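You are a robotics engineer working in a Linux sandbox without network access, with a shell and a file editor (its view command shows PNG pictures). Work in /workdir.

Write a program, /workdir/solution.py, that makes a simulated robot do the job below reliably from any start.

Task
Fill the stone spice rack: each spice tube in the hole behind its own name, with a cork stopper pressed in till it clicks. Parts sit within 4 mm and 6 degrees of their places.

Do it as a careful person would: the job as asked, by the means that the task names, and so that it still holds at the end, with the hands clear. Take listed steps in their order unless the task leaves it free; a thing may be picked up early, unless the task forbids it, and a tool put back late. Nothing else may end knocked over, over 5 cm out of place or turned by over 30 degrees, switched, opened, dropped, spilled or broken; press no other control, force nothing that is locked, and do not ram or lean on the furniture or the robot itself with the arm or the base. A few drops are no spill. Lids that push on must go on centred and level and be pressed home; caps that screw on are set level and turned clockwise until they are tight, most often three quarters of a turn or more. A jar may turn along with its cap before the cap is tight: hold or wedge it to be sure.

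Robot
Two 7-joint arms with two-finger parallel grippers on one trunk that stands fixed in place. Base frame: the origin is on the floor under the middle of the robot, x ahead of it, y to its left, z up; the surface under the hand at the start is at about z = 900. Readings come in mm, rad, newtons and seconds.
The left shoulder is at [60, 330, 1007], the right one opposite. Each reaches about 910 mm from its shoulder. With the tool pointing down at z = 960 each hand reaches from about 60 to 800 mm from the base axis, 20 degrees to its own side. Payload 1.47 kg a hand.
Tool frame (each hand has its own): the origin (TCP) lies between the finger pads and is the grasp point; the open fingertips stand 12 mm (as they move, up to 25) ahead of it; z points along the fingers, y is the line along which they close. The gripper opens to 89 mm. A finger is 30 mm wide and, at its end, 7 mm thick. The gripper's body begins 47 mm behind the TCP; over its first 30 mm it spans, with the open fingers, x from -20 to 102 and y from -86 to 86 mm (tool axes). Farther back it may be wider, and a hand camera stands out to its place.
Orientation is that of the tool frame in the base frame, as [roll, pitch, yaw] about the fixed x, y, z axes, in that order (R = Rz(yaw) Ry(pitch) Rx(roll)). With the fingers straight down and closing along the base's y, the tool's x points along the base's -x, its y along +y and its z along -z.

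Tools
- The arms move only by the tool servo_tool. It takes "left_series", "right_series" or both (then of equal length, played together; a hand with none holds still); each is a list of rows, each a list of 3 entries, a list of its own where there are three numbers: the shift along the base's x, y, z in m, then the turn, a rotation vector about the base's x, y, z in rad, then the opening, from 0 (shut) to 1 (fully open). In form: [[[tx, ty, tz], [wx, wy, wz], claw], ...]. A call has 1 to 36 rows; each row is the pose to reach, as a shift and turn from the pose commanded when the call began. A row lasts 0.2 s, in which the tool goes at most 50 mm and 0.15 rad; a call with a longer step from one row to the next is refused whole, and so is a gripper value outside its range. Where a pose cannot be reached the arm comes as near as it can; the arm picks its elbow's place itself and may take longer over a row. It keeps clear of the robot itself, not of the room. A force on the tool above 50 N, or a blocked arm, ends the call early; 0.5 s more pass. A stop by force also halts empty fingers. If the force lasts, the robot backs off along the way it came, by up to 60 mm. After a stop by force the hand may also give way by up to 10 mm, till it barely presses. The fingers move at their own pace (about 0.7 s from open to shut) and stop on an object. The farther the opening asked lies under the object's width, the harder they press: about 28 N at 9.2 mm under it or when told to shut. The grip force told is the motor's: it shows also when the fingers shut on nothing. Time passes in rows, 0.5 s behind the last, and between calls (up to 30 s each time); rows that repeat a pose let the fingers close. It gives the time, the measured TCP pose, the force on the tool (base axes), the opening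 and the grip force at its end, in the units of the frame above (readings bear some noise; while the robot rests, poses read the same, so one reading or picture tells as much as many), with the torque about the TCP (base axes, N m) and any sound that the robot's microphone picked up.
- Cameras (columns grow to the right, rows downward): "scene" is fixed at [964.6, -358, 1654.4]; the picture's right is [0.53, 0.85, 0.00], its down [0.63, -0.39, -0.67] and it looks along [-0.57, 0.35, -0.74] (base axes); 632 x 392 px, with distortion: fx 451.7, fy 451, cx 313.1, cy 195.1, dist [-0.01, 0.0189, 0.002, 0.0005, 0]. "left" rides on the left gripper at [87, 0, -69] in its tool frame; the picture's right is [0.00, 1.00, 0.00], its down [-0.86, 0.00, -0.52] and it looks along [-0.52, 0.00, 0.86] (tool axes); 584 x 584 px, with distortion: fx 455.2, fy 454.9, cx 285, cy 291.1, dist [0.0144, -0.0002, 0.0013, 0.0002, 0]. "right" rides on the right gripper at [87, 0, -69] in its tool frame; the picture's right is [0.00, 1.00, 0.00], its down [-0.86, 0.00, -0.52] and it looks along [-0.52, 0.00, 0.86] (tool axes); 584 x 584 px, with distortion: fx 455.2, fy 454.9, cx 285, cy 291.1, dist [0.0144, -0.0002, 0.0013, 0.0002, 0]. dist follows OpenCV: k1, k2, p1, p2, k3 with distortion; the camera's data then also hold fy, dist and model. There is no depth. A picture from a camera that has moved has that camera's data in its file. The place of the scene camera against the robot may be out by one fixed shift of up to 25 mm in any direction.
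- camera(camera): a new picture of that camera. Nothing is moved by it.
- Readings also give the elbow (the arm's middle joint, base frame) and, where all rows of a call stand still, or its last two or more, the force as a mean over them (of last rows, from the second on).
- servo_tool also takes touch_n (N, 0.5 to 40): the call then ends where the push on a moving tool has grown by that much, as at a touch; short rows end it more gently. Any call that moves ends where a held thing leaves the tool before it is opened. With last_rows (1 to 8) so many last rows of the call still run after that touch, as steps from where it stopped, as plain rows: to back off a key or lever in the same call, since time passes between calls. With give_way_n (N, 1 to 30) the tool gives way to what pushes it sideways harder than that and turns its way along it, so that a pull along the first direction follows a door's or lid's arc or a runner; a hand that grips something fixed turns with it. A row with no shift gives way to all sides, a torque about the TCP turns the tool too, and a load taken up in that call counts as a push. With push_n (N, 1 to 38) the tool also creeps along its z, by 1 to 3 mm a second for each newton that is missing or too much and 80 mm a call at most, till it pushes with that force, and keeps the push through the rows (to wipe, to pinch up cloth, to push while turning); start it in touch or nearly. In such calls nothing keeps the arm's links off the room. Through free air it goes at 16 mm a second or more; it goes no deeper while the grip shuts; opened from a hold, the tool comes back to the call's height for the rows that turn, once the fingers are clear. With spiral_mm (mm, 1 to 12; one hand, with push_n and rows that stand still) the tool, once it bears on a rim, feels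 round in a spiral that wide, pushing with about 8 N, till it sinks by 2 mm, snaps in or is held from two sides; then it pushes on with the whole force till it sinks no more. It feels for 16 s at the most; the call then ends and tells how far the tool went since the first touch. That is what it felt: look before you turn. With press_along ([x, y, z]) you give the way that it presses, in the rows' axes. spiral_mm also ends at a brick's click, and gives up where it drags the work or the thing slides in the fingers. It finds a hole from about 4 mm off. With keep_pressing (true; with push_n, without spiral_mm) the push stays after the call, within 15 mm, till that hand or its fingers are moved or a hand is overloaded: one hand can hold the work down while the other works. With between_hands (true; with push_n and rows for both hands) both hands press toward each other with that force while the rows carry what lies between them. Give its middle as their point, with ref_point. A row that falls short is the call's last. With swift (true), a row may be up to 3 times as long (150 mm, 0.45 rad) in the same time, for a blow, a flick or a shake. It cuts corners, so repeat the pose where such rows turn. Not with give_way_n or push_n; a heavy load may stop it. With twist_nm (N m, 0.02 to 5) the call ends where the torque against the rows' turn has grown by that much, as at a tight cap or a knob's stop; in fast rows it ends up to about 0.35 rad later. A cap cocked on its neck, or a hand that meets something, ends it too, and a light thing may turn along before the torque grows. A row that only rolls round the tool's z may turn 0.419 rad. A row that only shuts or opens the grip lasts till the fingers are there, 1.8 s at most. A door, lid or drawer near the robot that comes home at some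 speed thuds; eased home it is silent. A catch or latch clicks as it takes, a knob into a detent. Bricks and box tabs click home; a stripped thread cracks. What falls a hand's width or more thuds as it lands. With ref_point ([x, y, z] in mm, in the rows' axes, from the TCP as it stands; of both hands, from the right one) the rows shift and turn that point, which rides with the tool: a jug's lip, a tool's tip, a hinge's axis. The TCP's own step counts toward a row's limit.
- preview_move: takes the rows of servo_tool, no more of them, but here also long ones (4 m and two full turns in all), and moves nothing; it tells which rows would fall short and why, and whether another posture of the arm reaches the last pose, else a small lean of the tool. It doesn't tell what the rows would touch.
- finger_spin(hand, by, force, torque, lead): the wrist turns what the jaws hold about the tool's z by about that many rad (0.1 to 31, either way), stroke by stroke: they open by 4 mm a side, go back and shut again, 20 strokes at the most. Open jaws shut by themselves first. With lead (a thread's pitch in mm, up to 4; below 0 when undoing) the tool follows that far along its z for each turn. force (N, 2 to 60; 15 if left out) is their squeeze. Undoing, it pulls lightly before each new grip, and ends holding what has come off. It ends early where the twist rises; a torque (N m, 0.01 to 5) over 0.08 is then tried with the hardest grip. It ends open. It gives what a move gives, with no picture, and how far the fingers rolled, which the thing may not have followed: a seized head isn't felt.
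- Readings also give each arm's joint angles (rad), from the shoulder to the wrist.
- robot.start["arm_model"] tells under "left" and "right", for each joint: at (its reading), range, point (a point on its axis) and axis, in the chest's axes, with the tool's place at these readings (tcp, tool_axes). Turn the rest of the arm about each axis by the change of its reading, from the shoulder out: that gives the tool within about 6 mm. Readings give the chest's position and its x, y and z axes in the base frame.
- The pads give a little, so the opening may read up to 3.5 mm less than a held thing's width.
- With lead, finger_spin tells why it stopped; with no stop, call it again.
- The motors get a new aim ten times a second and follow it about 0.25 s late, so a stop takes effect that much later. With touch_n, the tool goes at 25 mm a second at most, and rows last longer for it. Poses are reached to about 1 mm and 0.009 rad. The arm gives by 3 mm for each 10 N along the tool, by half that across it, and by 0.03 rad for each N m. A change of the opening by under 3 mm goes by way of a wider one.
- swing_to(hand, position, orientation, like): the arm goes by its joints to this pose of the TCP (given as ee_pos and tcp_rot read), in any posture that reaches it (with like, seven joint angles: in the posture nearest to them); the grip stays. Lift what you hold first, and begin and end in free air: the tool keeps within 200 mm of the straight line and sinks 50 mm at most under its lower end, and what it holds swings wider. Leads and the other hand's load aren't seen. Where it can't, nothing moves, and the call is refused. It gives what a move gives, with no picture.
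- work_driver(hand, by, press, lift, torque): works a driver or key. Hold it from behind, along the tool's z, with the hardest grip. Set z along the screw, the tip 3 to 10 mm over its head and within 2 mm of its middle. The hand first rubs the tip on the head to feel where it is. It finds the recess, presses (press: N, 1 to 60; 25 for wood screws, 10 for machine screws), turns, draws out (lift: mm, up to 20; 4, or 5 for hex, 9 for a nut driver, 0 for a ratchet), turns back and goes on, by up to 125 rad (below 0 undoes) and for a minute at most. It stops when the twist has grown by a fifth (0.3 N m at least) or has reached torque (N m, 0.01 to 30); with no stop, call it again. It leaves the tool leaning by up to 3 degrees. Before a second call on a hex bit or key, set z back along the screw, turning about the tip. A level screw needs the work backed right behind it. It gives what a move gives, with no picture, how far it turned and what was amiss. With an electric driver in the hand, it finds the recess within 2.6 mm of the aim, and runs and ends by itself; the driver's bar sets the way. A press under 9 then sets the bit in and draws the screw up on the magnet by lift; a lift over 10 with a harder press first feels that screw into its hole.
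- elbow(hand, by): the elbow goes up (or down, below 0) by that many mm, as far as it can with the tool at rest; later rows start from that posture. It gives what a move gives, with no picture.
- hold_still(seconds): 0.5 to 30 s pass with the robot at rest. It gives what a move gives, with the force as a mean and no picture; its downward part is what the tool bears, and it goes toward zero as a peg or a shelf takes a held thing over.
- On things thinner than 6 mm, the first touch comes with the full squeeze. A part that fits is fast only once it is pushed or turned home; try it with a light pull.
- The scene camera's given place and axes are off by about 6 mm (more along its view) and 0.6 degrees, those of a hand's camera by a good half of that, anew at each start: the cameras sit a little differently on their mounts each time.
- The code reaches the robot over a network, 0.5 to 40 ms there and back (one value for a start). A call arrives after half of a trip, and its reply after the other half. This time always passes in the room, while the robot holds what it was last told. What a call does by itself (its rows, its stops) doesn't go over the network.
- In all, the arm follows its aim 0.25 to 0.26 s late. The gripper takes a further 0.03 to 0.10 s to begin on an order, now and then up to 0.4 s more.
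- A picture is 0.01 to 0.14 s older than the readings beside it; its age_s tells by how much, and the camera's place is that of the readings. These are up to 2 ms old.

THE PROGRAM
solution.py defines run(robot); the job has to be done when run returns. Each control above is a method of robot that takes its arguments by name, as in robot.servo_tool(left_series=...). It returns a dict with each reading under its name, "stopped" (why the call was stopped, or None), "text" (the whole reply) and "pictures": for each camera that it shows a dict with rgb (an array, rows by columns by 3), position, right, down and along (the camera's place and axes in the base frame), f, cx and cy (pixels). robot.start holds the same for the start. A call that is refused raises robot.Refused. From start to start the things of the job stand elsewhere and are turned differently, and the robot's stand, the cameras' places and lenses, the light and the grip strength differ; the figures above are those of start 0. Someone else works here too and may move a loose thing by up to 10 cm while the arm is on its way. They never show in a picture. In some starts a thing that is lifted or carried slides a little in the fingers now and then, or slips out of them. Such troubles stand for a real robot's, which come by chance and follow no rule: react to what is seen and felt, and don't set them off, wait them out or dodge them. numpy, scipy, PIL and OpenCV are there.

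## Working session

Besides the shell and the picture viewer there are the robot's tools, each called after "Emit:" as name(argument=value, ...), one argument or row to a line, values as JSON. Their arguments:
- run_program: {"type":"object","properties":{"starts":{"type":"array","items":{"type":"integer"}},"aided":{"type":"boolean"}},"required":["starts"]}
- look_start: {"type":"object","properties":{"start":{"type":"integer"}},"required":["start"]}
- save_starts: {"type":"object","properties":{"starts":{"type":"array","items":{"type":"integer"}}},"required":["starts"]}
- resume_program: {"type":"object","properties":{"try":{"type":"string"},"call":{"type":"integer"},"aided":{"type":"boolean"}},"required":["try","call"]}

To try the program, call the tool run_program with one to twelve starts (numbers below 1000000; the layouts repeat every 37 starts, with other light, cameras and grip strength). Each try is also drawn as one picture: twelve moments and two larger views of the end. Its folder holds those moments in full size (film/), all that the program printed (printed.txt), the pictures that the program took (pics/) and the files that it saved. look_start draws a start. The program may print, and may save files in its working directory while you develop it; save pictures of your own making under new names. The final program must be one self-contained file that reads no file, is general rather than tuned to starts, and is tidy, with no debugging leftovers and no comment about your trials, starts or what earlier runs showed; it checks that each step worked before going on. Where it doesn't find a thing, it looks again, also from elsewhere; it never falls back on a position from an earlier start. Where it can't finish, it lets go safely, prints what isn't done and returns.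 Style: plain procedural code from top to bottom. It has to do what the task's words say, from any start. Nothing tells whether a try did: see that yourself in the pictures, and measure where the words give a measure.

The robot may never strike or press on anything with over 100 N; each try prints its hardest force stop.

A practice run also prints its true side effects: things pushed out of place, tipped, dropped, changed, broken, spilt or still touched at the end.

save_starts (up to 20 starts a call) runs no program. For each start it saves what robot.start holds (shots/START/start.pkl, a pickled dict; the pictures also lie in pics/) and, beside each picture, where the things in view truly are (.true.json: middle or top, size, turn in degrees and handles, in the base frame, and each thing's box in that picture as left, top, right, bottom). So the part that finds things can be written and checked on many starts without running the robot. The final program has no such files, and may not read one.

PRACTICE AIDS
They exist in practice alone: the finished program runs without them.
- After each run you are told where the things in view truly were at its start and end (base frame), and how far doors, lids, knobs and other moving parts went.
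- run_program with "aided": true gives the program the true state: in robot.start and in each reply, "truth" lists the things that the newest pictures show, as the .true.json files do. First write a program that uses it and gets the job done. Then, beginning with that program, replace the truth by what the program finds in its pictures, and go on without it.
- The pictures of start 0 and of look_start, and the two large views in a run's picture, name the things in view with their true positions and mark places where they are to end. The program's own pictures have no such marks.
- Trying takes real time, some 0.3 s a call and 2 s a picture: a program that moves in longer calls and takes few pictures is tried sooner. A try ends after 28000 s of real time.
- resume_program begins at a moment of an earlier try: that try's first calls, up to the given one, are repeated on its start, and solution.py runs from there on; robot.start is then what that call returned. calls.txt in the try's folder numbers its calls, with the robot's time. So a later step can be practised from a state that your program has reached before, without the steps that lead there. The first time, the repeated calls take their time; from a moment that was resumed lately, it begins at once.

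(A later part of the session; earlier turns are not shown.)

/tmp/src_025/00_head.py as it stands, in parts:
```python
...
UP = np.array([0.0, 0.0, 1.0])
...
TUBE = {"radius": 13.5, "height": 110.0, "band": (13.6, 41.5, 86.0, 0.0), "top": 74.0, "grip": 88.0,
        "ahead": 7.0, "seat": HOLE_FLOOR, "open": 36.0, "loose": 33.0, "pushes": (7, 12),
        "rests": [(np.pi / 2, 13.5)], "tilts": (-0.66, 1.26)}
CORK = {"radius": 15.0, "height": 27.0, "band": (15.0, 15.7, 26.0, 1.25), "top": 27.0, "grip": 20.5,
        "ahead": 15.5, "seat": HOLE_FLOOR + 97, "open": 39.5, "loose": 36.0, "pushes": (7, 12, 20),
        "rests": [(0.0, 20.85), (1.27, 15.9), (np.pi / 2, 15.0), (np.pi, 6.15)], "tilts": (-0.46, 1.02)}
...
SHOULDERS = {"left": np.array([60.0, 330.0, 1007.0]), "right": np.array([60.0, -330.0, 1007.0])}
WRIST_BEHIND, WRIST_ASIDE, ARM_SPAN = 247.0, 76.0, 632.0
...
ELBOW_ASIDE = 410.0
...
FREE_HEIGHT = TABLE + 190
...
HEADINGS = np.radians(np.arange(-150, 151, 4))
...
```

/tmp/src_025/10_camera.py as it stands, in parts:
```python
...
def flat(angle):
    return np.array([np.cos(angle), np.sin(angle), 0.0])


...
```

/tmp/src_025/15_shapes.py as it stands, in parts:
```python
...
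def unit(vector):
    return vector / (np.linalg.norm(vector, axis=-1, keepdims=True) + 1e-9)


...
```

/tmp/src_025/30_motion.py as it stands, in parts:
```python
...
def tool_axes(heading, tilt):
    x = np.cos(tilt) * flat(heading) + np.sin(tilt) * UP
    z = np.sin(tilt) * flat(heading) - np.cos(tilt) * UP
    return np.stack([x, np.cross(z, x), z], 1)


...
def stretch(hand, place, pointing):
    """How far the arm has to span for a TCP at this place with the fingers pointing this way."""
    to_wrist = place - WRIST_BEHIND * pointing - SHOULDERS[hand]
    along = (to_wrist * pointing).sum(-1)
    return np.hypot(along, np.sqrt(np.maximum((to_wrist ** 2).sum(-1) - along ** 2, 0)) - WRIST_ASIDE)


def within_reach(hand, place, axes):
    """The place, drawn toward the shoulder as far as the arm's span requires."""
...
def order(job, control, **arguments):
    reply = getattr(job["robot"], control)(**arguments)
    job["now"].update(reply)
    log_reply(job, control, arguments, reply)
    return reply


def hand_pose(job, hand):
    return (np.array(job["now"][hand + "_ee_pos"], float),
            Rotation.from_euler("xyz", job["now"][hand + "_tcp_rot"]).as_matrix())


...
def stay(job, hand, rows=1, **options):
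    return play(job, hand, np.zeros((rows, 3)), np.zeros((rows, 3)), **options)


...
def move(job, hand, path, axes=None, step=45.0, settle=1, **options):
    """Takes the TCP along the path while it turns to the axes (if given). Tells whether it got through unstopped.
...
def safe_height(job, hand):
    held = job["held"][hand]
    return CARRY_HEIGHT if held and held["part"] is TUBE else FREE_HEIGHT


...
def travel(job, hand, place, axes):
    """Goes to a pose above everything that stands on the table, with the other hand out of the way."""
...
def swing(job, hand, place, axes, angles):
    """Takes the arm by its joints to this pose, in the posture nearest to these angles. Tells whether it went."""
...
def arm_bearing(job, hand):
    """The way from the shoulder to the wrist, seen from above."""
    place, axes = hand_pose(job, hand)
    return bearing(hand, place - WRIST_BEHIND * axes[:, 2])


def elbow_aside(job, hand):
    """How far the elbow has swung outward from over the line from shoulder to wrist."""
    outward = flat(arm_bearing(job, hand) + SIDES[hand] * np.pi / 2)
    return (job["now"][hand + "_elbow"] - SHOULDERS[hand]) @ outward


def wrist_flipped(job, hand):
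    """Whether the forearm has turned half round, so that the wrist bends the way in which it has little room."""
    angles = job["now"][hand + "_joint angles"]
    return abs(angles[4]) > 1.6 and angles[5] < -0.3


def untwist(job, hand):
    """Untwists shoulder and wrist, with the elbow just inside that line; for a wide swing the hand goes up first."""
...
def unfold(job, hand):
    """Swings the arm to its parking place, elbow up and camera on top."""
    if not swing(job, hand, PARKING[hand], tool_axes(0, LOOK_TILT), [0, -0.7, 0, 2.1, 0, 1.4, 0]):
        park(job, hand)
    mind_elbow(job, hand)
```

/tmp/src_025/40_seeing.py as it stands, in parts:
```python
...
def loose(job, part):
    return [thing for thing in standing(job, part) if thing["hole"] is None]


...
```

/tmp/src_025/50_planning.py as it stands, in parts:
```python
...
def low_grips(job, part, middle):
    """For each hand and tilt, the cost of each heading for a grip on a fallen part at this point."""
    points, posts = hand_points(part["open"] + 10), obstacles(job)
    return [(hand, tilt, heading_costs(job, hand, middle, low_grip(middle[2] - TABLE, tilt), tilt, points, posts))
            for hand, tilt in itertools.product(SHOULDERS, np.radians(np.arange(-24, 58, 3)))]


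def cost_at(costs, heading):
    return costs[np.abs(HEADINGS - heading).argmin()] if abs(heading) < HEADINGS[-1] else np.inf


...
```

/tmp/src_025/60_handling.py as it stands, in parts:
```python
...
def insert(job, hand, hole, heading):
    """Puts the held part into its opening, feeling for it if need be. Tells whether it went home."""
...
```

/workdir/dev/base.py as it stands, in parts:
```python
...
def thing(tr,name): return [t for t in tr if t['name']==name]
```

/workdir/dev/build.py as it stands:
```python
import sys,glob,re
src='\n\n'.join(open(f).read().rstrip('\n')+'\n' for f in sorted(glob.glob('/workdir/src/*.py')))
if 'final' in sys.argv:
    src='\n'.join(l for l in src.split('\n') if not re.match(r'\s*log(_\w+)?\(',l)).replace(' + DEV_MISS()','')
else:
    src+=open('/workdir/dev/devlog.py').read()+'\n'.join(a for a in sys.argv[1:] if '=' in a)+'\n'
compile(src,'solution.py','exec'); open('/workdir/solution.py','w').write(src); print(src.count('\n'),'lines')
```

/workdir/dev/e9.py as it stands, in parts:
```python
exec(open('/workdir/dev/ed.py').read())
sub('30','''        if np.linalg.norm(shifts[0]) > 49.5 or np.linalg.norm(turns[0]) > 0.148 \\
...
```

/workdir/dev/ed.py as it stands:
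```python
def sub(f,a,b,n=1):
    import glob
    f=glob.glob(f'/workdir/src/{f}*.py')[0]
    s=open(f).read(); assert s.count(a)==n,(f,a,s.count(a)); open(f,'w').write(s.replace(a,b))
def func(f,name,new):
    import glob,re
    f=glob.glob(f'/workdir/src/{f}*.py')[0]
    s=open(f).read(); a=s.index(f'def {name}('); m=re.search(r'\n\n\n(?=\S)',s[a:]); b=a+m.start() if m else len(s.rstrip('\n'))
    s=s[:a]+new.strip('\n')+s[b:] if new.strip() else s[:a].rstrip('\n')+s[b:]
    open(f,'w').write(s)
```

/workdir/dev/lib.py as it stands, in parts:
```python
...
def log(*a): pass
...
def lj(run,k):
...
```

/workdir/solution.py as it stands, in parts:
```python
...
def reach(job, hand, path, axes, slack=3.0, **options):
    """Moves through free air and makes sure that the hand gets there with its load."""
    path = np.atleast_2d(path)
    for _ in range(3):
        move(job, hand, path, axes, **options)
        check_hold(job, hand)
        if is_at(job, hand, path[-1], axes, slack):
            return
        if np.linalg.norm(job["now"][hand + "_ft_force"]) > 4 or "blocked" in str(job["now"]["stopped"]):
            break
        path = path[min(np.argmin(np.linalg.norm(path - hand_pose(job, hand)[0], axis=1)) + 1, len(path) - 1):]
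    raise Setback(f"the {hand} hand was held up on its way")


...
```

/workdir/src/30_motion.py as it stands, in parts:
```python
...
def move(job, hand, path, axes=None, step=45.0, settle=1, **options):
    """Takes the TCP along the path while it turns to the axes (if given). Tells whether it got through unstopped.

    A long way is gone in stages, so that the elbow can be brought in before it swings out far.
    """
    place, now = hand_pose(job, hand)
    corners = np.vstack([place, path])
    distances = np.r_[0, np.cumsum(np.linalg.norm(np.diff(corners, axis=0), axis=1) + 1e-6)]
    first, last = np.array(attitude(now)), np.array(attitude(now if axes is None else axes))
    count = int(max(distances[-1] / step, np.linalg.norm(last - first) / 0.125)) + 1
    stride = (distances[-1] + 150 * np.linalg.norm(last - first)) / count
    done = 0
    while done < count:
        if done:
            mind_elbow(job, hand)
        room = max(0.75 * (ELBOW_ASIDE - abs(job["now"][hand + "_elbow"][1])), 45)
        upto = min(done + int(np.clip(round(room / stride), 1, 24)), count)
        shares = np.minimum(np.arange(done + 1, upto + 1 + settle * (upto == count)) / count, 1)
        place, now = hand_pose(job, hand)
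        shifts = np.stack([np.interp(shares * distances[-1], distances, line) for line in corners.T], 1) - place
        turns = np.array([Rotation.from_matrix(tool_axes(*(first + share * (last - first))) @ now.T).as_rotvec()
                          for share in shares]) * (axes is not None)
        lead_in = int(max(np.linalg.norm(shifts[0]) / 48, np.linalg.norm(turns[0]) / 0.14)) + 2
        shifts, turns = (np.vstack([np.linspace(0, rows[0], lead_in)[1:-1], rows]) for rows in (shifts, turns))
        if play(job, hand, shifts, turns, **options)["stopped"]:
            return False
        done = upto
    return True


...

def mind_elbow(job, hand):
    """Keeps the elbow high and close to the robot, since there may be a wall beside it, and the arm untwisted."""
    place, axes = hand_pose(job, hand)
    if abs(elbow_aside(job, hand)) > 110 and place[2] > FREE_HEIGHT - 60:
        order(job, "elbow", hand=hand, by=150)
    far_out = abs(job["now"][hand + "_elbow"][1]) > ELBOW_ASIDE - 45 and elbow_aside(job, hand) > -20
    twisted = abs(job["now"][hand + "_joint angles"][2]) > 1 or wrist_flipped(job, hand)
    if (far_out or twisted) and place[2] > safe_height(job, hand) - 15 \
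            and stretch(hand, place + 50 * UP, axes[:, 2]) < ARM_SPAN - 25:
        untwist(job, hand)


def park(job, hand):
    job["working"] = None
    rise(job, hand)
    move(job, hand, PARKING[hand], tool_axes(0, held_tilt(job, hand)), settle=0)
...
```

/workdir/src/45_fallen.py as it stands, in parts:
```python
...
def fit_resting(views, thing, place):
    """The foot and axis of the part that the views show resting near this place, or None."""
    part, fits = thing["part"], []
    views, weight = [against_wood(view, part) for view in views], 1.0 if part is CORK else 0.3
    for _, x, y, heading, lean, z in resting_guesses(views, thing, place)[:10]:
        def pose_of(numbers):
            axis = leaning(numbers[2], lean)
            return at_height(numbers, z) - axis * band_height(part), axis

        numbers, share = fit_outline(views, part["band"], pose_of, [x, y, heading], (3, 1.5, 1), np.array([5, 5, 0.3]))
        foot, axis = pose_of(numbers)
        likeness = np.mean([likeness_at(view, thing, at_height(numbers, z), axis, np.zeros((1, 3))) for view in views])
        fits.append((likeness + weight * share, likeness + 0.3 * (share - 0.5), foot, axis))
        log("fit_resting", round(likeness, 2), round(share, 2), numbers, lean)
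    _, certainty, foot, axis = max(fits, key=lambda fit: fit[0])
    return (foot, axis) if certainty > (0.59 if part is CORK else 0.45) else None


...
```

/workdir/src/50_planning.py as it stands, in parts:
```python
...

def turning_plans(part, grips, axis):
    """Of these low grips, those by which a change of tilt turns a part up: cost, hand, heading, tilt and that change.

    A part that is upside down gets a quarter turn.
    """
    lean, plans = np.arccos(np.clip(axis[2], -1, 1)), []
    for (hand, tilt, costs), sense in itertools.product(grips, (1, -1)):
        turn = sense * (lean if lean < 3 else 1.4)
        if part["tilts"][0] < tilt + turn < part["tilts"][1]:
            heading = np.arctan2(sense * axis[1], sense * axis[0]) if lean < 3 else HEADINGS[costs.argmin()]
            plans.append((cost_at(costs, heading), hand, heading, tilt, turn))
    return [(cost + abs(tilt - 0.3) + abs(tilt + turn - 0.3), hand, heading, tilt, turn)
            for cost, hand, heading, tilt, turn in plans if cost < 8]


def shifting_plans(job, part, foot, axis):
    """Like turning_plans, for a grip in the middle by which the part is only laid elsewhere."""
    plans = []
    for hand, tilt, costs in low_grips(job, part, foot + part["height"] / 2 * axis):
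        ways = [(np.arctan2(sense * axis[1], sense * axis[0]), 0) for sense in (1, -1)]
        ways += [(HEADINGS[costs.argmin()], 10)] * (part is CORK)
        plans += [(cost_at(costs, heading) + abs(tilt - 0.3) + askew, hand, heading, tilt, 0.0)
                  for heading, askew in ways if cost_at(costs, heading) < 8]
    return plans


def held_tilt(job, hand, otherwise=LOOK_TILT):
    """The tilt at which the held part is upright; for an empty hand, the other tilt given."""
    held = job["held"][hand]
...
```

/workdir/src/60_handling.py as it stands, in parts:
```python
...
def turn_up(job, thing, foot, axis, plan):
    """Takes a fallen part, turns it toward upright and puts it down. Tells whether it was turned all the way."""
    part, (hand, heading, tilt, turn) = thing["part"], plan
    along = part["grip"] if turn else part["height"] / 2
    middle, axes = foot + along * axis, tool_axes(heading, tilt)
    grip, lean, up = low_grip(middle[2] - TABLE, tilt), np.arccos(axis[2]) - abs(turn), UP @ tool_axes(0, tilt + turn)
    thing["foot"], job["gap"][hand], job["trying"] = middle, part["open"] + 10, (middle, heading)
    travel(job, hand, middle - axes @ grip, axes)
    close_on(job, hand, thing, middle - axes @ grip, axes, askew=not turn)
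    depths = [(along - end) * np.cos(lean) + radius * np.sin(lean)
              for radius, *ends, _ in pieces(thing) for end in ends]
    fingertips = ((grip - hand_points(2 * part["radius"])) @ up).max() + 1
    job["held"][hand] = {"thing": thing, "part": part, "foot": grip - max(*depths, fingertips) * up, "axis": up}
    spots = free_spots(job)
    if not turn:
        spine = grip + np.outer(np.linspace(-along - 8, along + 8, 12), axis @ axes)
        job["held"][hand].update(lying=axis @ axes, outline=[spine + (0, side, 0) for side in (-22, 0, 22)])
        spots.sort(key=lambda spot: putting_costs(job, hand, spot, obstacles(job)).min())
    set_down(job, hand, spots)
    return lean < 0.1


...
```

```bash
cd /workdir && python - <<'E'
exec(open('dev/ed.py').read())
sub('45','''        fits.append((likeness + weight * share, likeness + 0.3 * (share - 0.5), foot, axis))
''','''        bonus = 0.3 * (share - 0.5) * (abs(axis[2]) if part is CORK else 1)
        fits.append((likeness + weight * share, likeness + bonus, foot, axis))
''')
sub('45','certainty > (0.59 if','certainty > (0.6 if')
func('50','turning_plans','''
def turning_plans(part, grips, axis):
    """Those of the low grips that can turn a part up: cost, hand, heading, tilt, its change, distance from the foot.

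    A part that is upside down gets a quarter turn.
    """
    lean, plans = np.arccos(np.clip(axis[2], -1, 1)), []
    for (hand, tilt, costs), sense in itertools.product(grips, (1, -1)):
        turn = sense * (lean if lean < 3 else 1.4)
        if part["tilts"][0] < tilt + turn < part["tilts"][1]:
            heading = np.arctan2(sense * axis[1], sense * axis[0]) if lean < 3 else HEADINGS[costs.argmin()]
            plans.append((cost_at(costs, heading), hand, heading, tilt, turn))
    return [(cost + abs(tilt - 0.3) + abs(tilt + turn - 0.3), hand, heading, tilt, turn, part["grip"])
            for cost, hand, heading, tilt, turn in plans if cost < 8]
''')
func('50','shifting_plans','''
def shifting_plans(job, part, foot, axis):
    """Like turning_plans, for a grip at or near the middle by which the part is only laid elsewhere."""
    plans = []
    for off_middle in (0,) if part is CORK else (0, -20, 20, -35, 35):
        along = part["height"] / 2 + off_middle
        for hand, tilt, costs in low_grips(job, part, foot + along * axis):
            ways = [(np.arctan2(sense * axis[1], sense * axis[0]), abs(off_middle) / 10) for sense in (1, -1)]
            ways += [(HEADINGS[costs.argmin()], 10)] * (part is CORK)
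            plans += [(cost_at(costs, heading) + abs(tilt - 0.3) + more, hand, heading, tilt, 0.0, along)
                      for heading, more in ways if cost_at(costs, heading) < 8]
    return plans
''')
sub('60','''    part, (hand, heading, tilt, turn) = thing["part"], plan
    along = part["grip"] if turn else part["height"] / 2
''','''    part, (hand, heading, tilt, turn, along) = thing["part"], plan
''')
sub('60','np.linspace(-along - 8, along + 8, 12)','np.linspace(-8, part["height"] + 8, 12) - along')
func('30','mind_elbow','''
def mind_elbow(job, hand):
    """Keeps the elbow bent, high and close to the robot, since there may be a wall beside it, and the arm untwisted."""
    (place, axes), angles = hand_pose(job, hand), job["now"][hand + "_joint angles"]
    if angles[3] < 0.3 and place[2] > FREE_HEIGHT - 60:
        place = within_reach(hand, place, axes) - 30 * flat(arm_bearing(job, hand))
        swing(job, hand, place, axes, [angles[0], angles[1] - 0.5, angles[2], 1.2, *angles[4:]])
    if abs(elbow_aside(job, hand)) > 110 and place[2] > FREE_HEIGHT - 60:
        order(job, "elbow", hand=hand, by=150)
    far_out = abs(job["now"][hand + "_elbow"][1]) > ELBOW_ASIDE - 45 and elbow_aside(job, hand) > -20
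    twisted = abs(job["now"][hand + "_joint angles"][2]) > 1 or wrist_flipped(job, hand)
    if (far_out or twisted) and place[2] > safe_height(job, hand) - 15 \\
            and stretch(hand, place + 50 * UP, axes[:, 2]) < ARM_SPAN - 25:
        untwist(job, hand)
''')
E
cat > /tmp/t13.py <<'E'
import sys; sys.path.insert(0,'/workdir/dev')
from lib import *
job,hand,view=lj('025_start496',173)
print([ (t['foot']) for t in loose(job,CORK)])
axis=unit(np.array([.81,.59,0])); foot=np.array([620,-21,913.5])-55*axis
P=shifting_plans(job,TUBE,foot,axis); print(len(P),sorted(P)[:3])
E
python /tmp/t13.py
cat > dev/flip_run.py <<'E'
def run(robot):
    job = {"robot": robot, "now": dict(robot.start), "working": "left", "clicked": False,
           "gap": dict.fromkeys(SHOULDERS, 36.0), "held": dict.fromkeys(SHOULDERS)}
    _sw = robot.swing_to
    def sw(**k):
        try: return _sw(**k)
        except robot.Refused as e: log("REFUSED", e); raise
    robot.swing_to = sw
    for hand in ("right", "left"):
        unfold(job, hand)
    for p, a, q in (((635, -25, 1240), (-32, 31), [0.5, 0.92, -0.65, -0.03, 0.68, 1.72, 0]),
                    ((532, -78, 1211), (-44, 17), [0.67, 0.9, -0.59, -0.03, 0.63, 1.96, -0.06]),
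                    ((830, 250, 1100), (-5, 40), [0.1, 1.1, 0, 0.1, 0, 1.5, 0])):
        log("CASE", p, a)
        try:
            p, axes = np.array(p, float), tool_axes(*np.radians(a))
            travel(job, "left", p, axes)
            swing(job, "left", hand_pose(job, "left")[0], axes, q)
            travel(job, "left", np.array([500, 150, 1130.0]), tool_axes(-0.2, 0.5))
        except Setback as e: log("SETBACK", e)
E
python dev/build.py "$(cat dev/flip_run.py)"
```

```text
[array([616.07, -58.94, 900.  ])]
44 [(np.float64(2.5474948769944357), 'right', np.float64(0.6295299619991257), np.float64(0.47123889803846897), 0.0, 75.0), (np.float64(2.9323311689519134), 'right', np.float64(0.6295299619991257), np.float64(0.5235987755982988), 0.0, 75.0), (np.float64(3.194423112749943), 'right', np.float64(0.6295299619991257), np.float64(0.4188790204786391), 0.0, 75.0)]
2020 lines
```

Emit:
run_program(
  starts=[489],
  aided=true,
)

```text
start 489: the program ran to its end; ended at 50 s after 39 calls; force stops 0; side effects: none; picture: runs/026_start489/film.png
truly, at the start (base frame, mm): stone spice rack middle [713.0, -72.0, 919.0], turned -2.0 degrees; cinnamon tube middle [513.0, 82.0, 963.0], turned -116.0 degrees; cloves tube middle [569.0, 58.0, 963.0], turned -91.0 degrees; star anise tube middle [514.0, 130.0, 963.0], turned -66.0 degrees; cardamom tube middle [570.0, 154.0, 963.0], turned -116.0 degrees; orange peel tube middle [513.0, 34.0, 963.0], turned -91.0 degrees; allspice tube middle [569.0, 106.0, 963.0], turned -66.0 degrees; ginger tube middle [568.0, 10.0, 963.0], turned -116.0 degrees; cork stopper middle [494.0, -258.0, 913.0], turned -56.0 degrees; cork stopper middle [525.0, -357.0, 913.0], turned 1.0 degrees; cork stopper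 middle [474.0, -462.0, 913.0], turned -69.0 degrees; cork stopper middle [570.0, -229.0, 913.0], turned -68.0 degrees; cork stopper middle [558.0, -420.0, 913.0], turned -62.0 degrees; cork stopper middle [580.0, -354.0, 913.0], turned -45.0 degrees; cork stopper middle [736.0, -275.0, 913.0], turned -111.0 degrees; tube carrier middle [541.0, 82.0, 915.0], turned -91.0 degrees
truly, at the end (base frame, mm): stone spice rack middle [713.0, -72.0, 919.0], turned -2.0 degrees; cinnamon tube middle [513.0, 82.0, 963.0], turned -116.0 degrees; cloves tube middle [569.0, 58.0, 963.0], turned -91.0 degrees; star anise tube middle [514.0, 130.0, 963.0], turned -66.0 degrees; cardamom tube middle [570.0, 154.0, 963.0], turned -116.0 degrees; orange peel tube middle [513.0, 34.0, 963.0], turned -91.0 degrees; allspice tube middle [569.0, 106.0, 963.0], turned -66.0 degrees; ginger tube middle [568.0, 10.0, 963.0], turned -116.0 degrees; cork stopper middle [494.0, -258.0, 913.0], turned -56.0 degrees; cork stopper middle [525.0, -357.0, 913.0], turned 1.0 degrees; cork stopper middle [474.0, -462.0, 913.0], turned -69.0 degrees; cork stopper middle [570.0, -229.0, 913.0], turned -68.0 degrees; cork stopper middle [558.0, -420.0, 913.0], turned -62.0 degrees; cork stopper middle [580.0, -354.0, 913.0], turned -45.0 degrees; cork stopper middle [736.0, -275.0, 913.0], turned -111.0 degrees; tube carrier middle [541.0, 82.0, 915.0], turned -91.0 degrees
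```

```bash
cd /workdir && cat runs/026_start489/log.txt | sed -E 's/ F \[[^]]*\]//; s/ +/ /g' | cut -c1-250
```

```text
 #1 t3.2 swing r [ 479.6 -450. 1199.7] [-0.1 30.7] g 89.1 el [ -38 -343 1287] q [ 0.01 -0.51 -0.26 2.04 0. 1.08 -0.26] 
 #2 t6.5 swing l [ 479.8 340. 1200. ] [-0. 30.9] g 88.6 el [ -47 288 1279] q [-0.3 -0.57 0.18 2.09 0.19 1.08 -0.17] 
CASE (635, -25, 1240) (-32, 31)
 #3 t7.4 servo l [ 516.4 259.4 1209.2] [-6.9 30.7] g 35.7 el [ -14 294 1292] q [-0.25 -0.44 0.3 1.96 0.17 1.07 -0.1 ] 
 #4 t8.3 servo l [ 547.1 177.5 1219.4] [-14.4 31.1] g 35.7 el [ 30 302 1301] q [-0.2 -0.28 0.42 1.79 0.14 1.06 -0.04] 
 #5 t9.3 servo l [ 583.4 98.4 1224.5] [-21.1 31.2] g 35.7 el [ 94 306 1301] q [-0.14 -0.04 0.55 1.56 0. 1.08 0.04] 
 #6 t10.1 servo l [ 600.6 55.6 1232.4] [-24.9 30.9] g 35.7 el [ 141 305 1292] q [-0.07 0.12 0.61 1.37 -0.12 1.14 0.1 ] 
 #7 t11.5 servo l [ 618.2 15. 1234.7] [-28.5 31. ] g 35.7 el [ 181 297 1277] q [ 0.04 0.29 0.63 1.17 -0.24 1.2 0.13] 
 #8 t12.4 servo l [ 634.1 -24.1 1239. ] [-32.1 30.8] g 35.7 el [ 226 263 1247] q [ 0.21 0.49 0.62 0.87 -0.35 1.32 0.13] 
 #9 t14.7 swing l [ 634.2 -23.7 1238.5] [-31.8 31. ] g 35.7 el [ 206 240 1252] q [ 0.56 0.43 -0.02 0.9 0.01 1.28 -0.01] 
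 #10 t16.6 servo l [ 564.2 63.1 1186.5] [-21.7 29.8] g 35.7 el [ 93 312 1304] q [ 0.56 -0.05 -0.05 1.67 -0.08 1.01 0.16] 
 #11 t18.1 servo l [ 546.3 92.9 1165.8] [-18.4 29.6] g 35.7 el [ 64 329 1305] q [ 0.55 -0.16 -0.06 1.84 -0.1 0.95 0.2 ] 
 #12 t18.9 servo l [ 522.2 120.5 1148.4] [-14.9 28.9] g 35.7 el [ 38 345 1300] q [ 0.52 -0.27 -0.05 1.99 -0.15 0.93 0.27] 
 #13 t19.8 servo l [ 498.8 147.8 1130.3] [-11.5 28.6] g 35.7 el [ 10 361 1299] q [ 0.5 -0.38 -0.05 2.13 -0.17 0.91 0.32] 
CASE (532, -78, 1211) (-44, 17)
 #14 t20.6 servo l [ 506.4 112.3 1142.7] [-16.9 26.6] g 35.7 el [ 38 347 1304] q [ 0.54 -0.28 -0.04 2. -0.13 0.98 0.25] 
 #15 t22.0 servo l [ 508. 74.9 1155.7] [-22.2 25.1] g 35.7 el [ 58 335 1304] q [ 0.57 -0.2 -0.03 1.87 -0.08 1.04 0.18] 
 #16 t22.9 servo l [ 515. 37.1 1170.3] [-27.6 22.4] g 35.7 el [ 87 313 1306] q [ 0.6 -0.07 -0.01 1.67 -0.04 1.15 0.12] 
 #17 t23.7 servo l [ 516. -0.6 1184. ] [-33.4 21.1] g 35.7 el [ 111 292 1296] q [ 0.62 0.04 0.02 1.5 -0.02 1.24 0.06] 
 #18 t24.8 servo l [ 527.9 -75.5 1210.7] [-43.9 16.8] g 35.7 el [ 194 222 1252] q [ 0.66 0.43 0.07 0.85 -0.02 1.57 -0.04] 
 #19 t26.3 swing l [ 528. -76.3 1210. ] [-43.8 16.9] g 35.7 el [ 191 223 1250] q [ 0.67 0.43 0.07 0.85 -0.02 1.57 -0.04] 
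 #20 t28.2 servo l [ 514.2 37.2 1170.2] [-28. 22.7] g 35.7 el [ 86 311 1300] q [ 0.58 -0.08 0.01 1.68 -0.04 1.14 0.11] 
 #21 t29.0 servo l [ 508.2 75. 1157.2] [-22.3 24.8] g 35.7 el [ 55 330 1303] q [ 0.55 -0.19 -0. 1.86 -0.08 1.05 0.18] 
 #22 t29.9 servo l [ 504.6 114.1 1144.1] [-16.4 27. ] g 35.7 el [ 32 347 1302] q [ 0.51 -0.29 -0.02 2.01 -0.11 0.97 0.25] 
 #23 t30.8 servo l [ 498.2 148.8 1129.5] [-11.6 28.6] g 35.7 el [ 9 362 1299] q [ 0.51 -0.38 -0.06 2.13 -0.18 0.91 0.32] 
CASE (830, 250, 1100) (-5, 40)
 #24 t32.3 servo l [ 540.2 159.4 1126.1] [-10.8 29.9] g 35.7 el [ 35 347 1301] q [ 0.49 -0.28 -0.1 2.07 -0.17 0.84 0.28] 
 #25 t33.1 servo l [ 581.7 175.3 1122.9] [-10. 31.2] g 35.7 el [ 64 336 1305] q [ 0.47 -0.18 -0.15 2. -0.13 0.78 0.21] 
 #26 t33.8 servo l [ 620.7 186.7 1121.5] [-9.2 33. ] g 35.7 el [ 91 326 1304] q [ 0.45 -0.08 -0.18 1.91 -0.12 0.74 0.17] 
 #27 t35.3 servo l [ 666.1 200.7 1113.1] [-8.3 34.4] g 35.7 el [ 127 313 1297] q [ 0.42 0.05 -0.2 1.81 -0.05 0.68 0.1 ] 
 #28 t36.5 servo l [ 747. 225.7 1106.3] [-6.6 37.2] g 35.7 el [ 190 293 1273] q [ 0.34 0.3 -0.22 1.55 0.07 0.66 0. ] 
 #29 t37.6 servo l [ 830.9 249.2 1099.3] [-5.2 39.7] g 35.7 el [ 266 291 1221] q [ 0.23 0.61 -0.19 1.13 0.14 0.72 -0.05] 
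 #30 t40.2 swing l [ 830.7 249.1 1099.6] [-4.9 40.1] g 35.7 el [ 281 377 1202] q [-0.38 0.74 0.83 1.11 -0.75 0.83 0.36] 
 #31 t40.9 servo l [ 791. 238.8 1101.8] [-5.8 38.8] g 35.7 el [ 246 385 1231] q [-0.49 0.59 0.88 1.33 -0.7 0.78 0.39] 
 #32 t42.4 swing l [ 791. 238.5 1102.1] [-5.8 38.7] g 35.7 el [ 231 317 1254] q [ 0.01 0.44 0.15 1.36 -0.13 0.67 0.1 ] 
 #33 t43.3 servo l [ 747.8 223.4 1106.8] [-6.4 37.7] g 35.7 el [ 194 317 1272] q [ 0.02 0.3 0.16 1.55 -0.13 0.65 0.13] 
 #34 t44.1 servo l [ 706.6 213. 1109.3] [-7.2 35.7] g 35.7 el [ 162 320 1288] q [ 0.02 0.17 0.18 1.68 -0.11 0.67 0.13] 
 #35 t44.9 servo l [ 664.9 197.6 1116. ] [-8.6 34.4] g 35.7 el [ 122 316 1298] q [ 0.04 0.05 0.19 1.8 -0.08 0.69 0.13] 
 #36 t46.4 servo l [ 625.8 190.1 1118.2] [-9. 32.7] g 35.7 el [ 92 318 1305] q [ 0.05 -0.06 0.2 1.9 -0.06 0.73 0.13] 
 #37 t47.8 servo l [ 582.4 174. 1122.6] [-9.8 31.7] g 35.7 el [ 57 320 1304] q [ 0.07 -0.18 0.22 2. -0.05 0.77 0.16] 
 #38 t49.3 servo l [ 540.1 163.8 1125.2] [-10.7 29.8] g 35.7 el [ 25 322 1303] q [ 0.1 -0.29 0.23 2.08 -0.01 0.83 0.16] 
 #39 t50.2 servo l [ 498.8 148.3 1130. ] [-11.1 28.9] g 35.7 el [ -7 324 1296] q [ 0.13 -0.39 0.26 2.14 0. 0.89 0.2 ] 
```

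```bash
cd /workdir && cat > dev/flip_run.py <<'E'
def run(robot):
    job = {"robot": robot, "now": dict(robot.start), "working": "left", "clicked": False,
           "gap": dict.fromkeys(SHOULDERS, 36.0), "held": dict.fromkeys(SHOULDERS)}
    _sw = robot.swing_to
    def sw(**k):
        try: return _sw(**k)
        except robot.Refused as e: log("REFUSED", e); raise
    robot.swing_to = sw
    for hand in ("right", "left"):
        unfold(job, hand)
    for up in (30, 34, 40, 50, 28, 32):
        log("CASE", up)
        try:
            p, axes = np.array((514, -107.5, 1169.4)), tool_axes(*np.radians((-47.5, 12.8)))
            travel(job, "left", p, axes)
            swing(job, "left", p, axes, [0.83, 0.5, -0.13, 0.84, 0.09, 1.58, -0.09])
            log("PUSH")
            move(job, "left", hand_pose(job, "left")[0] + up * UP); stay(job, "left")
            travel(job, "left", np.array([635, -25, 1240.0]), tool_axes(*np.radians((-32, 31))))
            log("DONE")
        except Setback as e: log("SETBACK", e)
E
python dev/build.py "$(cat dev/flip_run.py)"
```

```text
2021 lines
```

Emit:
run_program(
  starts=[489],
  aided=true,
)

```text
start 489: the program ran to its end; ended at 65 s after 57 calls; force stops 0; side effects: none; picture: runs/027_start489/film.png
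truly, at the start (base frame, mm): stone spice rack middle [713.0, -72.0, 919.0], turned -2.0 degrees; cinnamon tube middle [513.0, 82.0, 963.0], turned -116.0 degrees; cloves tube middle [569.0, 58.0, 963.0], turned -91.0 degrees; star anise tube middle [514.0, 130.0, 963.0], turned -66.0 degrees; cardamom tube middle [570.0, 154.0, 963.0], turned -116.0 degrees; orange peel tube middle [513.0, 34.0, 963.0], turned -91.0 degrees; allspice tube middle [569.0, 106.0, 963.0], turned -66.0 degrees; ginger tube middle [568.0, 10.0, 963.0], turned -116.0 degrees; cork stopper middle [494.0, -258.0, 913.0], turned -56.0 degrees; cork stopper middle [525.0, -357.0, 913.0], turned 1.0 degrees; cork stopper middle [474.0, -462.0, 913.0], turned -69.0 degrees; cork stopper middle [570.0, -229.0, 913.0], turned -68.0 degrees; cork stopper middle [558.0, -420.0, 913.0], turned -62.0 degrees; cork stopper middle [580.0, -354.0, 913.0], turned -45.0 degrees; cork stopper middle [736.0, -275.0, 913.0], turned -111.0 degrees; tube carrier middle [541.0, 82.0, 915.0], turned -91.0 degrees
truly, at the end (base frame, mm): stone spice rack middle [713.0, -72.0, 919.0], turned -2.0 degrees; cinnamon tube middle [513.0, 82.0, 963.0], turned -116.0 degrees; cloves tube middle [569.0, 58.0, 963.0], turned -91.0 degrees; star anise tube middle [514.0, 130.0, 963.0], turned -66.0 degrees; cardamom tube middle [570.0, 154.0, 963.0], turned -116.0 degrees; orange peel tube middle [513.0, 34.0, 963.0], turned -91.0 degrees; allspice tube middle [569.0, 106.0, 963.0], turned -66.0 degrees; ginger tube middle [568.0, 10.0, 963.0], turned -116.0 degrees; cork stopper middle [494.0, -258.0, 913.0], turned -56.0 degrees; cork stopper middle [525.0, -357.0, 913.0], turned 1.0 degrees; cork stopper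 middle [474.0, -462.0, 913.0], turned -69.0 degrees; cork stopper middle [570.0, -229.0, 913.0], turned -68.0 degrees; cork stopper middle [558.0, -420.0, 913.0], turned -62.0 degrees; cork stopper middle [580.0, -354.0, 913.0], turned -45.0 degrees; cork stopper middle [736.0, -275.0, 913.0], turned -111.0 degrees; tube carrier middle [541.0, 82.0, 915.0], turned -91.0 degrees
```

```bash
cd /workdir && awk '/PUSH/{p=1} p; /DONE|SETBACK/{p=0}' runs/027_start489/log.txt | sed -E 's/ F \[[^]]*\]//; s/ +/ /g' | cut -c1-170
```

```text
PUSH
 #12 t16.9 servo l [ 512.8 -105.8 1198.5] [-47.2 13. ] g 35.7 el [ 228 173 1199] q [ 0.72 0.69 0.14 0.42 -0.09 1.81 -0.04] 
 #13 t17.8 servo l [ 512.7 -105.6 1198.5] [-47.2 13. ] g 35.7 el [ 226 174 1203] q [ 0.72 0.69 0.14 0.42 -0.09 1.81 -0.04] 
 #14 t19.4 servo l [ 534.1 -77.5 1209.2] [-43.8 17.2] g 35.7 el [ 197 219 1248] q [ 0.68 0.45 0.04 0.82 0. 1.57 -0.05] 
 #15 t20.2 servo l [ 566.3 -59.2 1218.8] [-39.6 22. ] g 35.7 el [ 194 232 1252] q [ 0.64 0.42 0.02 0.89 0.01 1.46 -0.04] 
 #16 t21.3 servo l [ 635.3 -24.8 1240.8] [-32.1 31.2] g 35.7 el [ 206 239 1250] q [ 0.56 0.44 -0.02 0.87 0.02 1.28 -0.02] 
DONE
PUSH
 #20 t26.4 servo l [ 513.3 -106.6 1195.3] [-47.5 12.8] g 35.7 el [ 226 170 1195] q [ 0.78 0.7 -0.09 0.41 0.09 1.81 -0.08] ['left hand out of reach, approached as far as t
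 #21 t27.1 servo l [ 513.3 -106.6 1195.3] [-47.5 12.8] g 35.7 el [ 226 170 1195] q [ 0.78 0.7 -0.09 0.41 0.09 1.81 -0.08] 
 #22 t28.1 servo l [ 531.2 -75.2 1206.9] [-43.7 17.3] g 35.7 el [ 185 219 1254] q [ 0.79 0.42 -0.16 0.88 0.1 1.54 -0.09] 
 #23 t29.6 servo l [ 565.3 -61.1 1218.3] [-39.7 22. ] g 35.7 el [ 187 222 1254] q [ 0.76 0.42 -0.18 0.89 0.09 1.46 -0.07] 
 #24 t30.7 servo l [ 636.3 -27.4 1239.5] [-32.1 30.9] g 35.7 el [ 205 230 1247] q [ 0.67 0.46 -0.2 0.85 0.13 1.3 -0.05] 
DONE
PUSH
 #28 t35.2 servo l [ 514.5 -107.3 1195.5] [-47.5 13. ] g 35.7 el [ 224 172 1199] q [ 0.78 0.7 -0.08 0.41 0.07 1.8 -0.08] ['left hand out of reach, approached as far as th
 #29 t36.7 servo l [ 513.4 -106.5 1196.4] [-47.5 12.9] g 35.7 el [ 223 173 1200] q [ 0.78 0.7 -0.08 0.42 0.07 1.81 -0.08] 
 #30 t37.7 servo l [ 533.4 -77. 1206.7] [-43.7 17.3] g 35.7 el [ 184 214 1253] q [ 0.8 0.44 -0.17 0.86 0.1 1.55 -0.09] 
 #31 t38.6 servo l [ 567.2 -58.8 1218. ] [-39.7 22.2] g 35.7 el [ 188 222 1253] q [ 0.76 0.41 -0.19 0.9 0.11 1.45 -0.08] 
 #32 t39.7 servo l [ 635.7 -24.1 1237.6] [-31.7 30.6] g 35.7 el [ 204 231 1248] q [ 0.68 0.45 -0.22 0.87 0.13 1.3 -0.05] 
DONE
PUSH
 #36 t43.4 servo l [ 514.7 -105.7 1196.4] [-47.5 12.9] g 35.7 el [ 227 170 1193] q [ 0.78 0.72 -0.1 0.36 0.09 1.83 -0.08] ['left hand out of reach, approached as far as t
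 #37 t44.1 servo l [ 514.4 -105.6 1195.9] [-47.6 12.8] g 35.7 el [ 227 170 1193] q [ 0.78 0.72 -0.1 0.36 0.09 1.83 -0.08] 
 #38 t45.0 servo l [ 532.2 -75.6 1206.5] [-43.8 17.2] g 35.7 el [ 185 218 1254] q [ 0.77 0.42 -0.11 0.87 0.08 1.55 -0.08] 
 #39 t46.1 servo l [ 567.4 -60.6 1216.4] [-39.7 22.1] g 35.7 el [ 188 227 1253] q [ 0.73 0.42 -0.13 0.9 0.08 1.44 -0.07] 
 #40 t47.3 servo l [ 637.3 -24.2 1241.7] [-32.2 30.8] g 35.7 el [ 205 231 1244] q [ 0.64 0.46 -0.16 0.83 0.1 1.31 -0.05] 
DONE
PUSH
 #44 t51.5 servo l [ 513.1 -106.7 1195.6] [-47.7 13. ] g 35.7 el [ 216 180 1209] q [ 0.78 0.64 -0.06 0.51 0.06 1.76 -0.08] 
 #45 t52.3 servo l [ 513. -106.7 1195.4] [-47.7 12.9] g 35.7 el [ 216 180 1209] q [ 0.78 0.64 -0.06 0.51 0.06 1.76 -0.08] 
 #46 t53.0 servo l [ 532.7 -78.8 1203.5] [-43.9 17. ] g 35.7 el [ 190 220 1249] q [ 0.75 0.44 -0.08 0.87 0.06 1.55 -0.07] 
 #47 t53.8 servo l [ 567.2 -60.6 1222.7] [-39.6 22.2] g 35.7 el [ 193 223 1251] q [ 0.71 0.43 -0.1 0.86 0.06 1.47 -0.06] 
 #48 t54.9 servo l [ 635.6 -23.4 1238.6] [-32. 30.8] g 35.7 el [ 206 235 1251] q [ 0.63 0.44 -0.13 0.87 0.08 1.29 -0.04] 
DONE
PUSH
 #52 t59.0 servo l [ 513. -104.2 1199.5] [-47.4 13.1] g 35.7 el [ 230 169 1193] q [ 0.76 0.72 -0.03 0.36 0.04 1.83 -0.07] 
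 #53 t59.8 servo l [ 513.1 -104.3 1199.5] [-47.4 13.1] g 35.7 el [ 230 169 1193] q [ 0.76 0.72 -0.03 0.36 0.04 1.83 -0.07] 
 #54 t60.7 servo l [ 534. -76.6 1211.3] [-43.9 17.2] g 35.7 el [ 260 162 1151] q [ 0.7 0.9 -0. -0.01 0.02 1.95 -0.05] 
 #55 t61.6 servo l [ 566.9 -59. 1221.4] [-39.4 22. ] g 35.7 el [ 273 171 1137] q [ 0.65 0.93 -0. -0.07 0.02 1.9 -0.03] 
 #56 t62.8 servo l [ 635.2 -25.1 1240.5] [-31.9 30.9] g 35.7 el [ 289 191 1137] q [ 0.55 0.94 -0.01 -0.06 0.01 1.72 -0.01] 
 #57 t64.8 swing l [ 607.2 -7.4 1240.1] [-31.5 30.9] g 35.7 el [ 183 281 1274] q [ 0.22 0.29 0.46 1.12 -0.18 1.22 0.08] 
DONE
```

```bash
cd /workdir && python - <<'E'
exec(open('dev/ed.py').read())
sub('30','''            break
        path = path[min(''','''            break
        mind_elbow(job, hand)
        path = path[min(''')
E
python dev/build.py final && awk 'length>120' solution.py; python -m pyflakes solution.py 2>&1 | head; grep -n "log(\|log_\|DEV\|truth\|pickle\|open(" solution.py; python - <<'E'
import ast,re
s=open('/workdir/solution.py').read(); t=ast.parse(s)
names=[n.name for n in t.body if isinstance(n,ast.FunctionDef)]+[x.id for n in t.body if isinstance(n,ast.Assign) for tg in n.targets for x in ast.walk(tg) if isinstance(x,ast.Name)]
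print([n for n in names if len(re.findall(r'\b'+n+r'\b',s))<2], [n for n in set(names) if names.count(n)>1])
import builtins
for f in t.body:
    if isinstance(f,ast.FunctionDef):
        st={n.id for n in ast.walk(f) if isinstance(n,ast.Name) and isinstance(n.ctx,ast.Store)}|{a.arg for g in ast.walk(f) if isinstance(g,(ast.FunctionDef,ast.Lambda)) for a in g.args.args}
        ld={n.id for n in ast.walk(f) if isinstance(n,ast.Name) and isinstance(n.ctx,ast.Load)}
        un=st-ld-{'_'}
        if un: print('unused',f.name,un)
        sh=st&set(names)
        if sh: print('shadow',f.name,sh)
E
cat src/20_rack.py
```

```text
1900 lines
python3.13: No module named pyflakes
116:            "rgb": rgb, "log": np.log(cv2.GaussianBlur(rgb, (0, 0), 0.7) + 14),
225:    miss = np.log(np.add(seen, 25.0) / np.add(wanted, 25.0))
461:    shade = np.log((seen.max(1)[:, None] + 1) / wanted.max(1))
918:            shade = np.log((seen.max() + 1) / wood_colour(view).max() * max(WOOD) / wanted.max(1))
1009:    return [foot for foot, share in fits if share > 0.4 and looks_like_cork(view, foot) and in_the_open(job, foot)]
1052:def in_the_open(job, place):
1149:    colour = view["log"] - np.log(wood_colour(view) + 14)
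1167:    return [(*shape, standing_out(np.log(np.add(colour, 14) / np.add(WOOD, 14)), thing["part"]))
1268:            if depth_inside(job, [place])[0] > -150 and in_the_open(job, place) and place[0] > 280 \
['run'] []
shadow find_edges {'reach'}
shadow fit_outline {'reach'}
shadow fit_standing {'rise'}
shadow rack_outline {'empty_holes'}
shadow fit_rack {'empty_holes', 'reach'}
shadow best_carry {'take'}
shadow plan_step {'take'}
shadow plan_aside {'take'}
shadow hover_over_hole {'seat'}
# ---------------------------------------------------------------- seeing the rack


def on_body(pose, local, z):
    """Base-frame points of a thing that lies flat at pose (x, y, heading)."""
    local = np.asarray(local, float)
    return at_height(pose, z) + local[..., :1] * flat(pose[2]) + local[..., 1:2] * flat(pose[2] + np.pi / 2)


def off_rack(pose, place):
    """How far a place lies outside the rack as seen from above."""
    local = (place - at_height(pose, 0)) @ np.transpose([flat(pose[2]), flat(pose[2] + np.pi / 2)])
    return np.linalg.norm(np.maximum(np.abs(local) - RACK_HALF, 0))


def hole_place(pose, hole, z=RACK_TOP):
    return on_body(pose, HOLES[hole], z)


def rack_outline(empty_holes):
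    """Points and normals of the edges on the rack's top that grow brighter along the normal."""
    ring = flat_ring(24)[:, :2]
    points = [HOLES[k] + HOLE_RADIUS * ring for k in empty_holes]
    normals = [ring] * len(points)
    along, across = np.arange(-146, 147, 4.0), np.linspace(-30.5, -10.5, 7)
    for y, sign in ((STRIP[1], -1), (STRIP[0], 1)):
        points.append(np.c_[along, np.full_like(along, y)])
        normals.append(np.tile([0, sign], (len(along), 1)))
    for x, _ in HOLES:
        for side in (1, -1):
            points.append(np.c_[np.full_like(across, x + side * LABEL_HALF), across])
            normals.append(np.tile([side, 0], (len(across), 1)))
    kinds = np.concatenate([np.full(len(p), 0 if k < len(empty_holes) else 1 if k < len(empty_holes) + 2 else 2)
                            for k, p in enumerate(points)])
    return np.vstack(points), np.vstack(normals).astype(float), kinds


def search_rack(view, middle, span, names=None):
    """The rack's rough pose, from its grey top and its row of labels."""
    step = 3.0
    grid = level_grid(middle, span + 160, step, RACK_TOP)
    rgb, free = sample(view, "rgb", grid), sample(view, "free", grid)
    colour, bright = tint(rgb), rgb.max(-1)
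    wood = np.abs(colour) > 0.2
    if wood.sum() < 50:
        return np.array([middle[0], middle[1], 0.0])
    wood_tint = np.median(colour[wood].real) + 1j * np.median(colour[wood].imag)
    stone = np.clip(3 - 4 * np.abs(colour) / abs(wood_tint), 0, 1) * (bright < 0.85 * np.median(bright[wood]))
    stone = ((stone - 0.3) * free).astype(np.float32)
    unlike_wood = np.clip(np.abs(np.angle(colour * np.conj(wood_tint))) / 0.3 - 0.3, 0, 1)
    labels = {name: like_label(rgb, name) * unlike_wood * free for name in LABELS}
    layers = [labels[name] for name in names] if names else [np.max(list(labels.values()), 0)] * 7
    layers = [layer.astype(np.float32) for layer in layers]
    top = [(x, y) for x in np.linspace(-152, 152, 15) for y in (0, 33)]
    beside = [(x, 46) for x in np.linspace(-150, 150, 8)] + [(x, y) for x in (-166, 166) for y in (0, 15, 30)]
    label = np.array([(x, y) for x in (-15, 0, 15) for y in (-28, -11)])
    best = (-np.inf, None)
    for heading in np.radians(np.arange(0, 360, 2.5)):
        origin = (0, 0, heading)
        score = shifted_sum(stone, on_body(origin, top, 0), step)
        score -= 0.5 * shifted_sum(stone, on_body(origin, beside, 0), step)
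        for (x, _), layer in zip(HOLES, layers):
            score += shifted_sum(layer, on_body(origin, label + [x, 0], 0), step)
        cell = np.unravel_index(np.argmax(score), score.shape)
        if score[cell] > best[0]:
            best = (score[cell], np.array([*grid[cell][:2], heading]))
    return best[1]


def rack_misses(view, pose, marks):
    """How far (mm) each marked edge pixel lies from its place on the rack."""
    pixels, local, normals, _ = marks
    return ((onto_plane(view, pixels, RACK_TOP) - on_body(pose, local, RACK_TOP))
            * on_body((0, 0, pose[2]), normals, 0)).sum(1)


def fit_rack(view, start, empty_holes, trust=0.0):
    """Refines the pose on the edges of holes and labels: pose, edge marks, share of the edges in view that fit.

    With trust, the pose is held toward the one given, so that a small piece of the rack is enough.
    A camera that hasn't been calibrated may show the rack a little too large or too small.
    """
    local, normals, kinds = rack_outline(empty_holes)
    stiffness = np.r_[trust * np.array([1, 1, 300]), 0.5, 0.5, 0.5, 1e3 if view["mount"].any() else 20]
    first = numbers = np.r_[start, 0, 0, 0, 0]
    for reach in (2.0, 1.2) if trust else (7.0, 4.0, 2.0, 1.2):
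        points = on_body(numbers, local * (1 + numbers[6]), RACK_TOP)
        towards = on_body((0, 0, numbers[2]), normals, 0)
        shift, strength = find_edges(view, points, towards, reach, 1)
        good = strength > 0.03
        if good.sum() < (8 if trust else 40):
            return numbers[:3], None, 0.0
        marks = (project(view, points + shift[:, None] * towards)[good], local[good], normals[good], kinds[good])
        leverage = (marks[1] * marks[2]).sum(1)
        fit = least_squares(lambda v: np.r_[rack_misses(view, v, marks) - v[3:6][marks[3]] - v[6] * leverage,
                                            stiffness * (v - first)],
                            numbers, loss="cauchy", f_scale=reach / 4, x_scale=[1, 1, 0.01, 1, 1, 1, 0.01])
        numbers = fit.x
    close = np.abs(fit.fun[:good.sum()]) < 0.6
    pinned = trust > 0 or (np.abs(marks[2][close, 0]) > 0.7).sum() >= 12
    return numbers[:3], tuple(m[close] for m in marks), pinned * close.sum() / (strength > 0).sum()


def label_colours(view, pose):
    """The colour of each label on the rack; None where it is hidden."""
    patch = np.array([(x, y) for x in np.linspace(-16, 16, 9) for y in (-31.5, -30, -11, -9.5)])
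    colours = []
    for x, _ in HOLES:
        points = on_body(pose, patch + [x, 0], RACK_TOP)
        seen = sample(view, "free", points) > 0.99
        colours.append(np.median(sample(view, "rgb", points)[seen], 0) if seen.sum() > 10 else None)
    return colours


def read_labels(views, pose):
    """The names along the rack, by the labels' hue and brightness (glare alters these least); None if one is hidden."""
    readings = [[colour for colour in colours if colour is not None]
                for colours in zip(*(label_colours(view, pose) for view in views))]
    if not all(readings):
        return None
    seen, wanted = np.array([np.median(colours, 0) for colours in readings]), np.array(list(LABELS.values()), float)
    hue = np.angle(tint(seen)[:, None] * np.conj(tint(wanted)))
    shade = np.log((seen.max(1)[:, None] + 1) / wanted.max(1))
    return [list(LABELS)[k] for k in linear_sum_assignment((hue / 0.25) ** 2 + (shade / 0.15) ** 2)[1]]


def overhang(view, pose):
    """How much the rack's top differs in colour from end to end: much where the pose is out by a hole."""
    points = on_body(pose, [[(x, y) for y in range(0, 33, 4)] for x in np.arange(-3.5, 4) * PITCH], RACK_TOP)
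    free, rgb = sample(view, "free", points) > 0.99, sample(view, "rgb", points)
    colours = np.array([tint(np.median(row[seen], 0)) for row, seen in zip(rgb, free) if seen.sum() > 2] or [0])
    return np.abs(colours - np.median(colours.real) - 1j * np.median(colours.imag)).max() + 8 - len(colours)


def solve_mount(sightings, pose):
    """The camera's error on its mount and the rack's pose that agree with all sightings, and the misfit in mm."""
    def misses(v):
        parts = [(rack_misses(remount(view, v[:6]), v[6:9], marks) - v[9 + 3 * k:12 + 3 * k][marks[3]])
                 * 250 / (view["at"][2] - RACK_TOP) for k, (view, marks) in enumerate(sightings)]
        return np.concatenate(parts + [v[:3] * 0.05, v[3:6] * 30, v[9:] * 0.5])

    extra = 3 * len(sightings)
    start = np.r_[np.zeros(6), pose, np.zeros(extra)]
    scale = np.r_[1, 1, 1, 0.003, 0.003, 0.003, 1, 1, 0.005, np.ones(extra)]
    fit = least_squares(misses, start, x_scale=scale)
    fit = least_squares(misses, fit.x, x_scale=scale, loss="soft_l1", f_scale=0.2)
    return fit.x[:6], fit.x[6:9], float(np.sqrt(np.mean(fit.fun[:-6 - extra] ** 2)))
```

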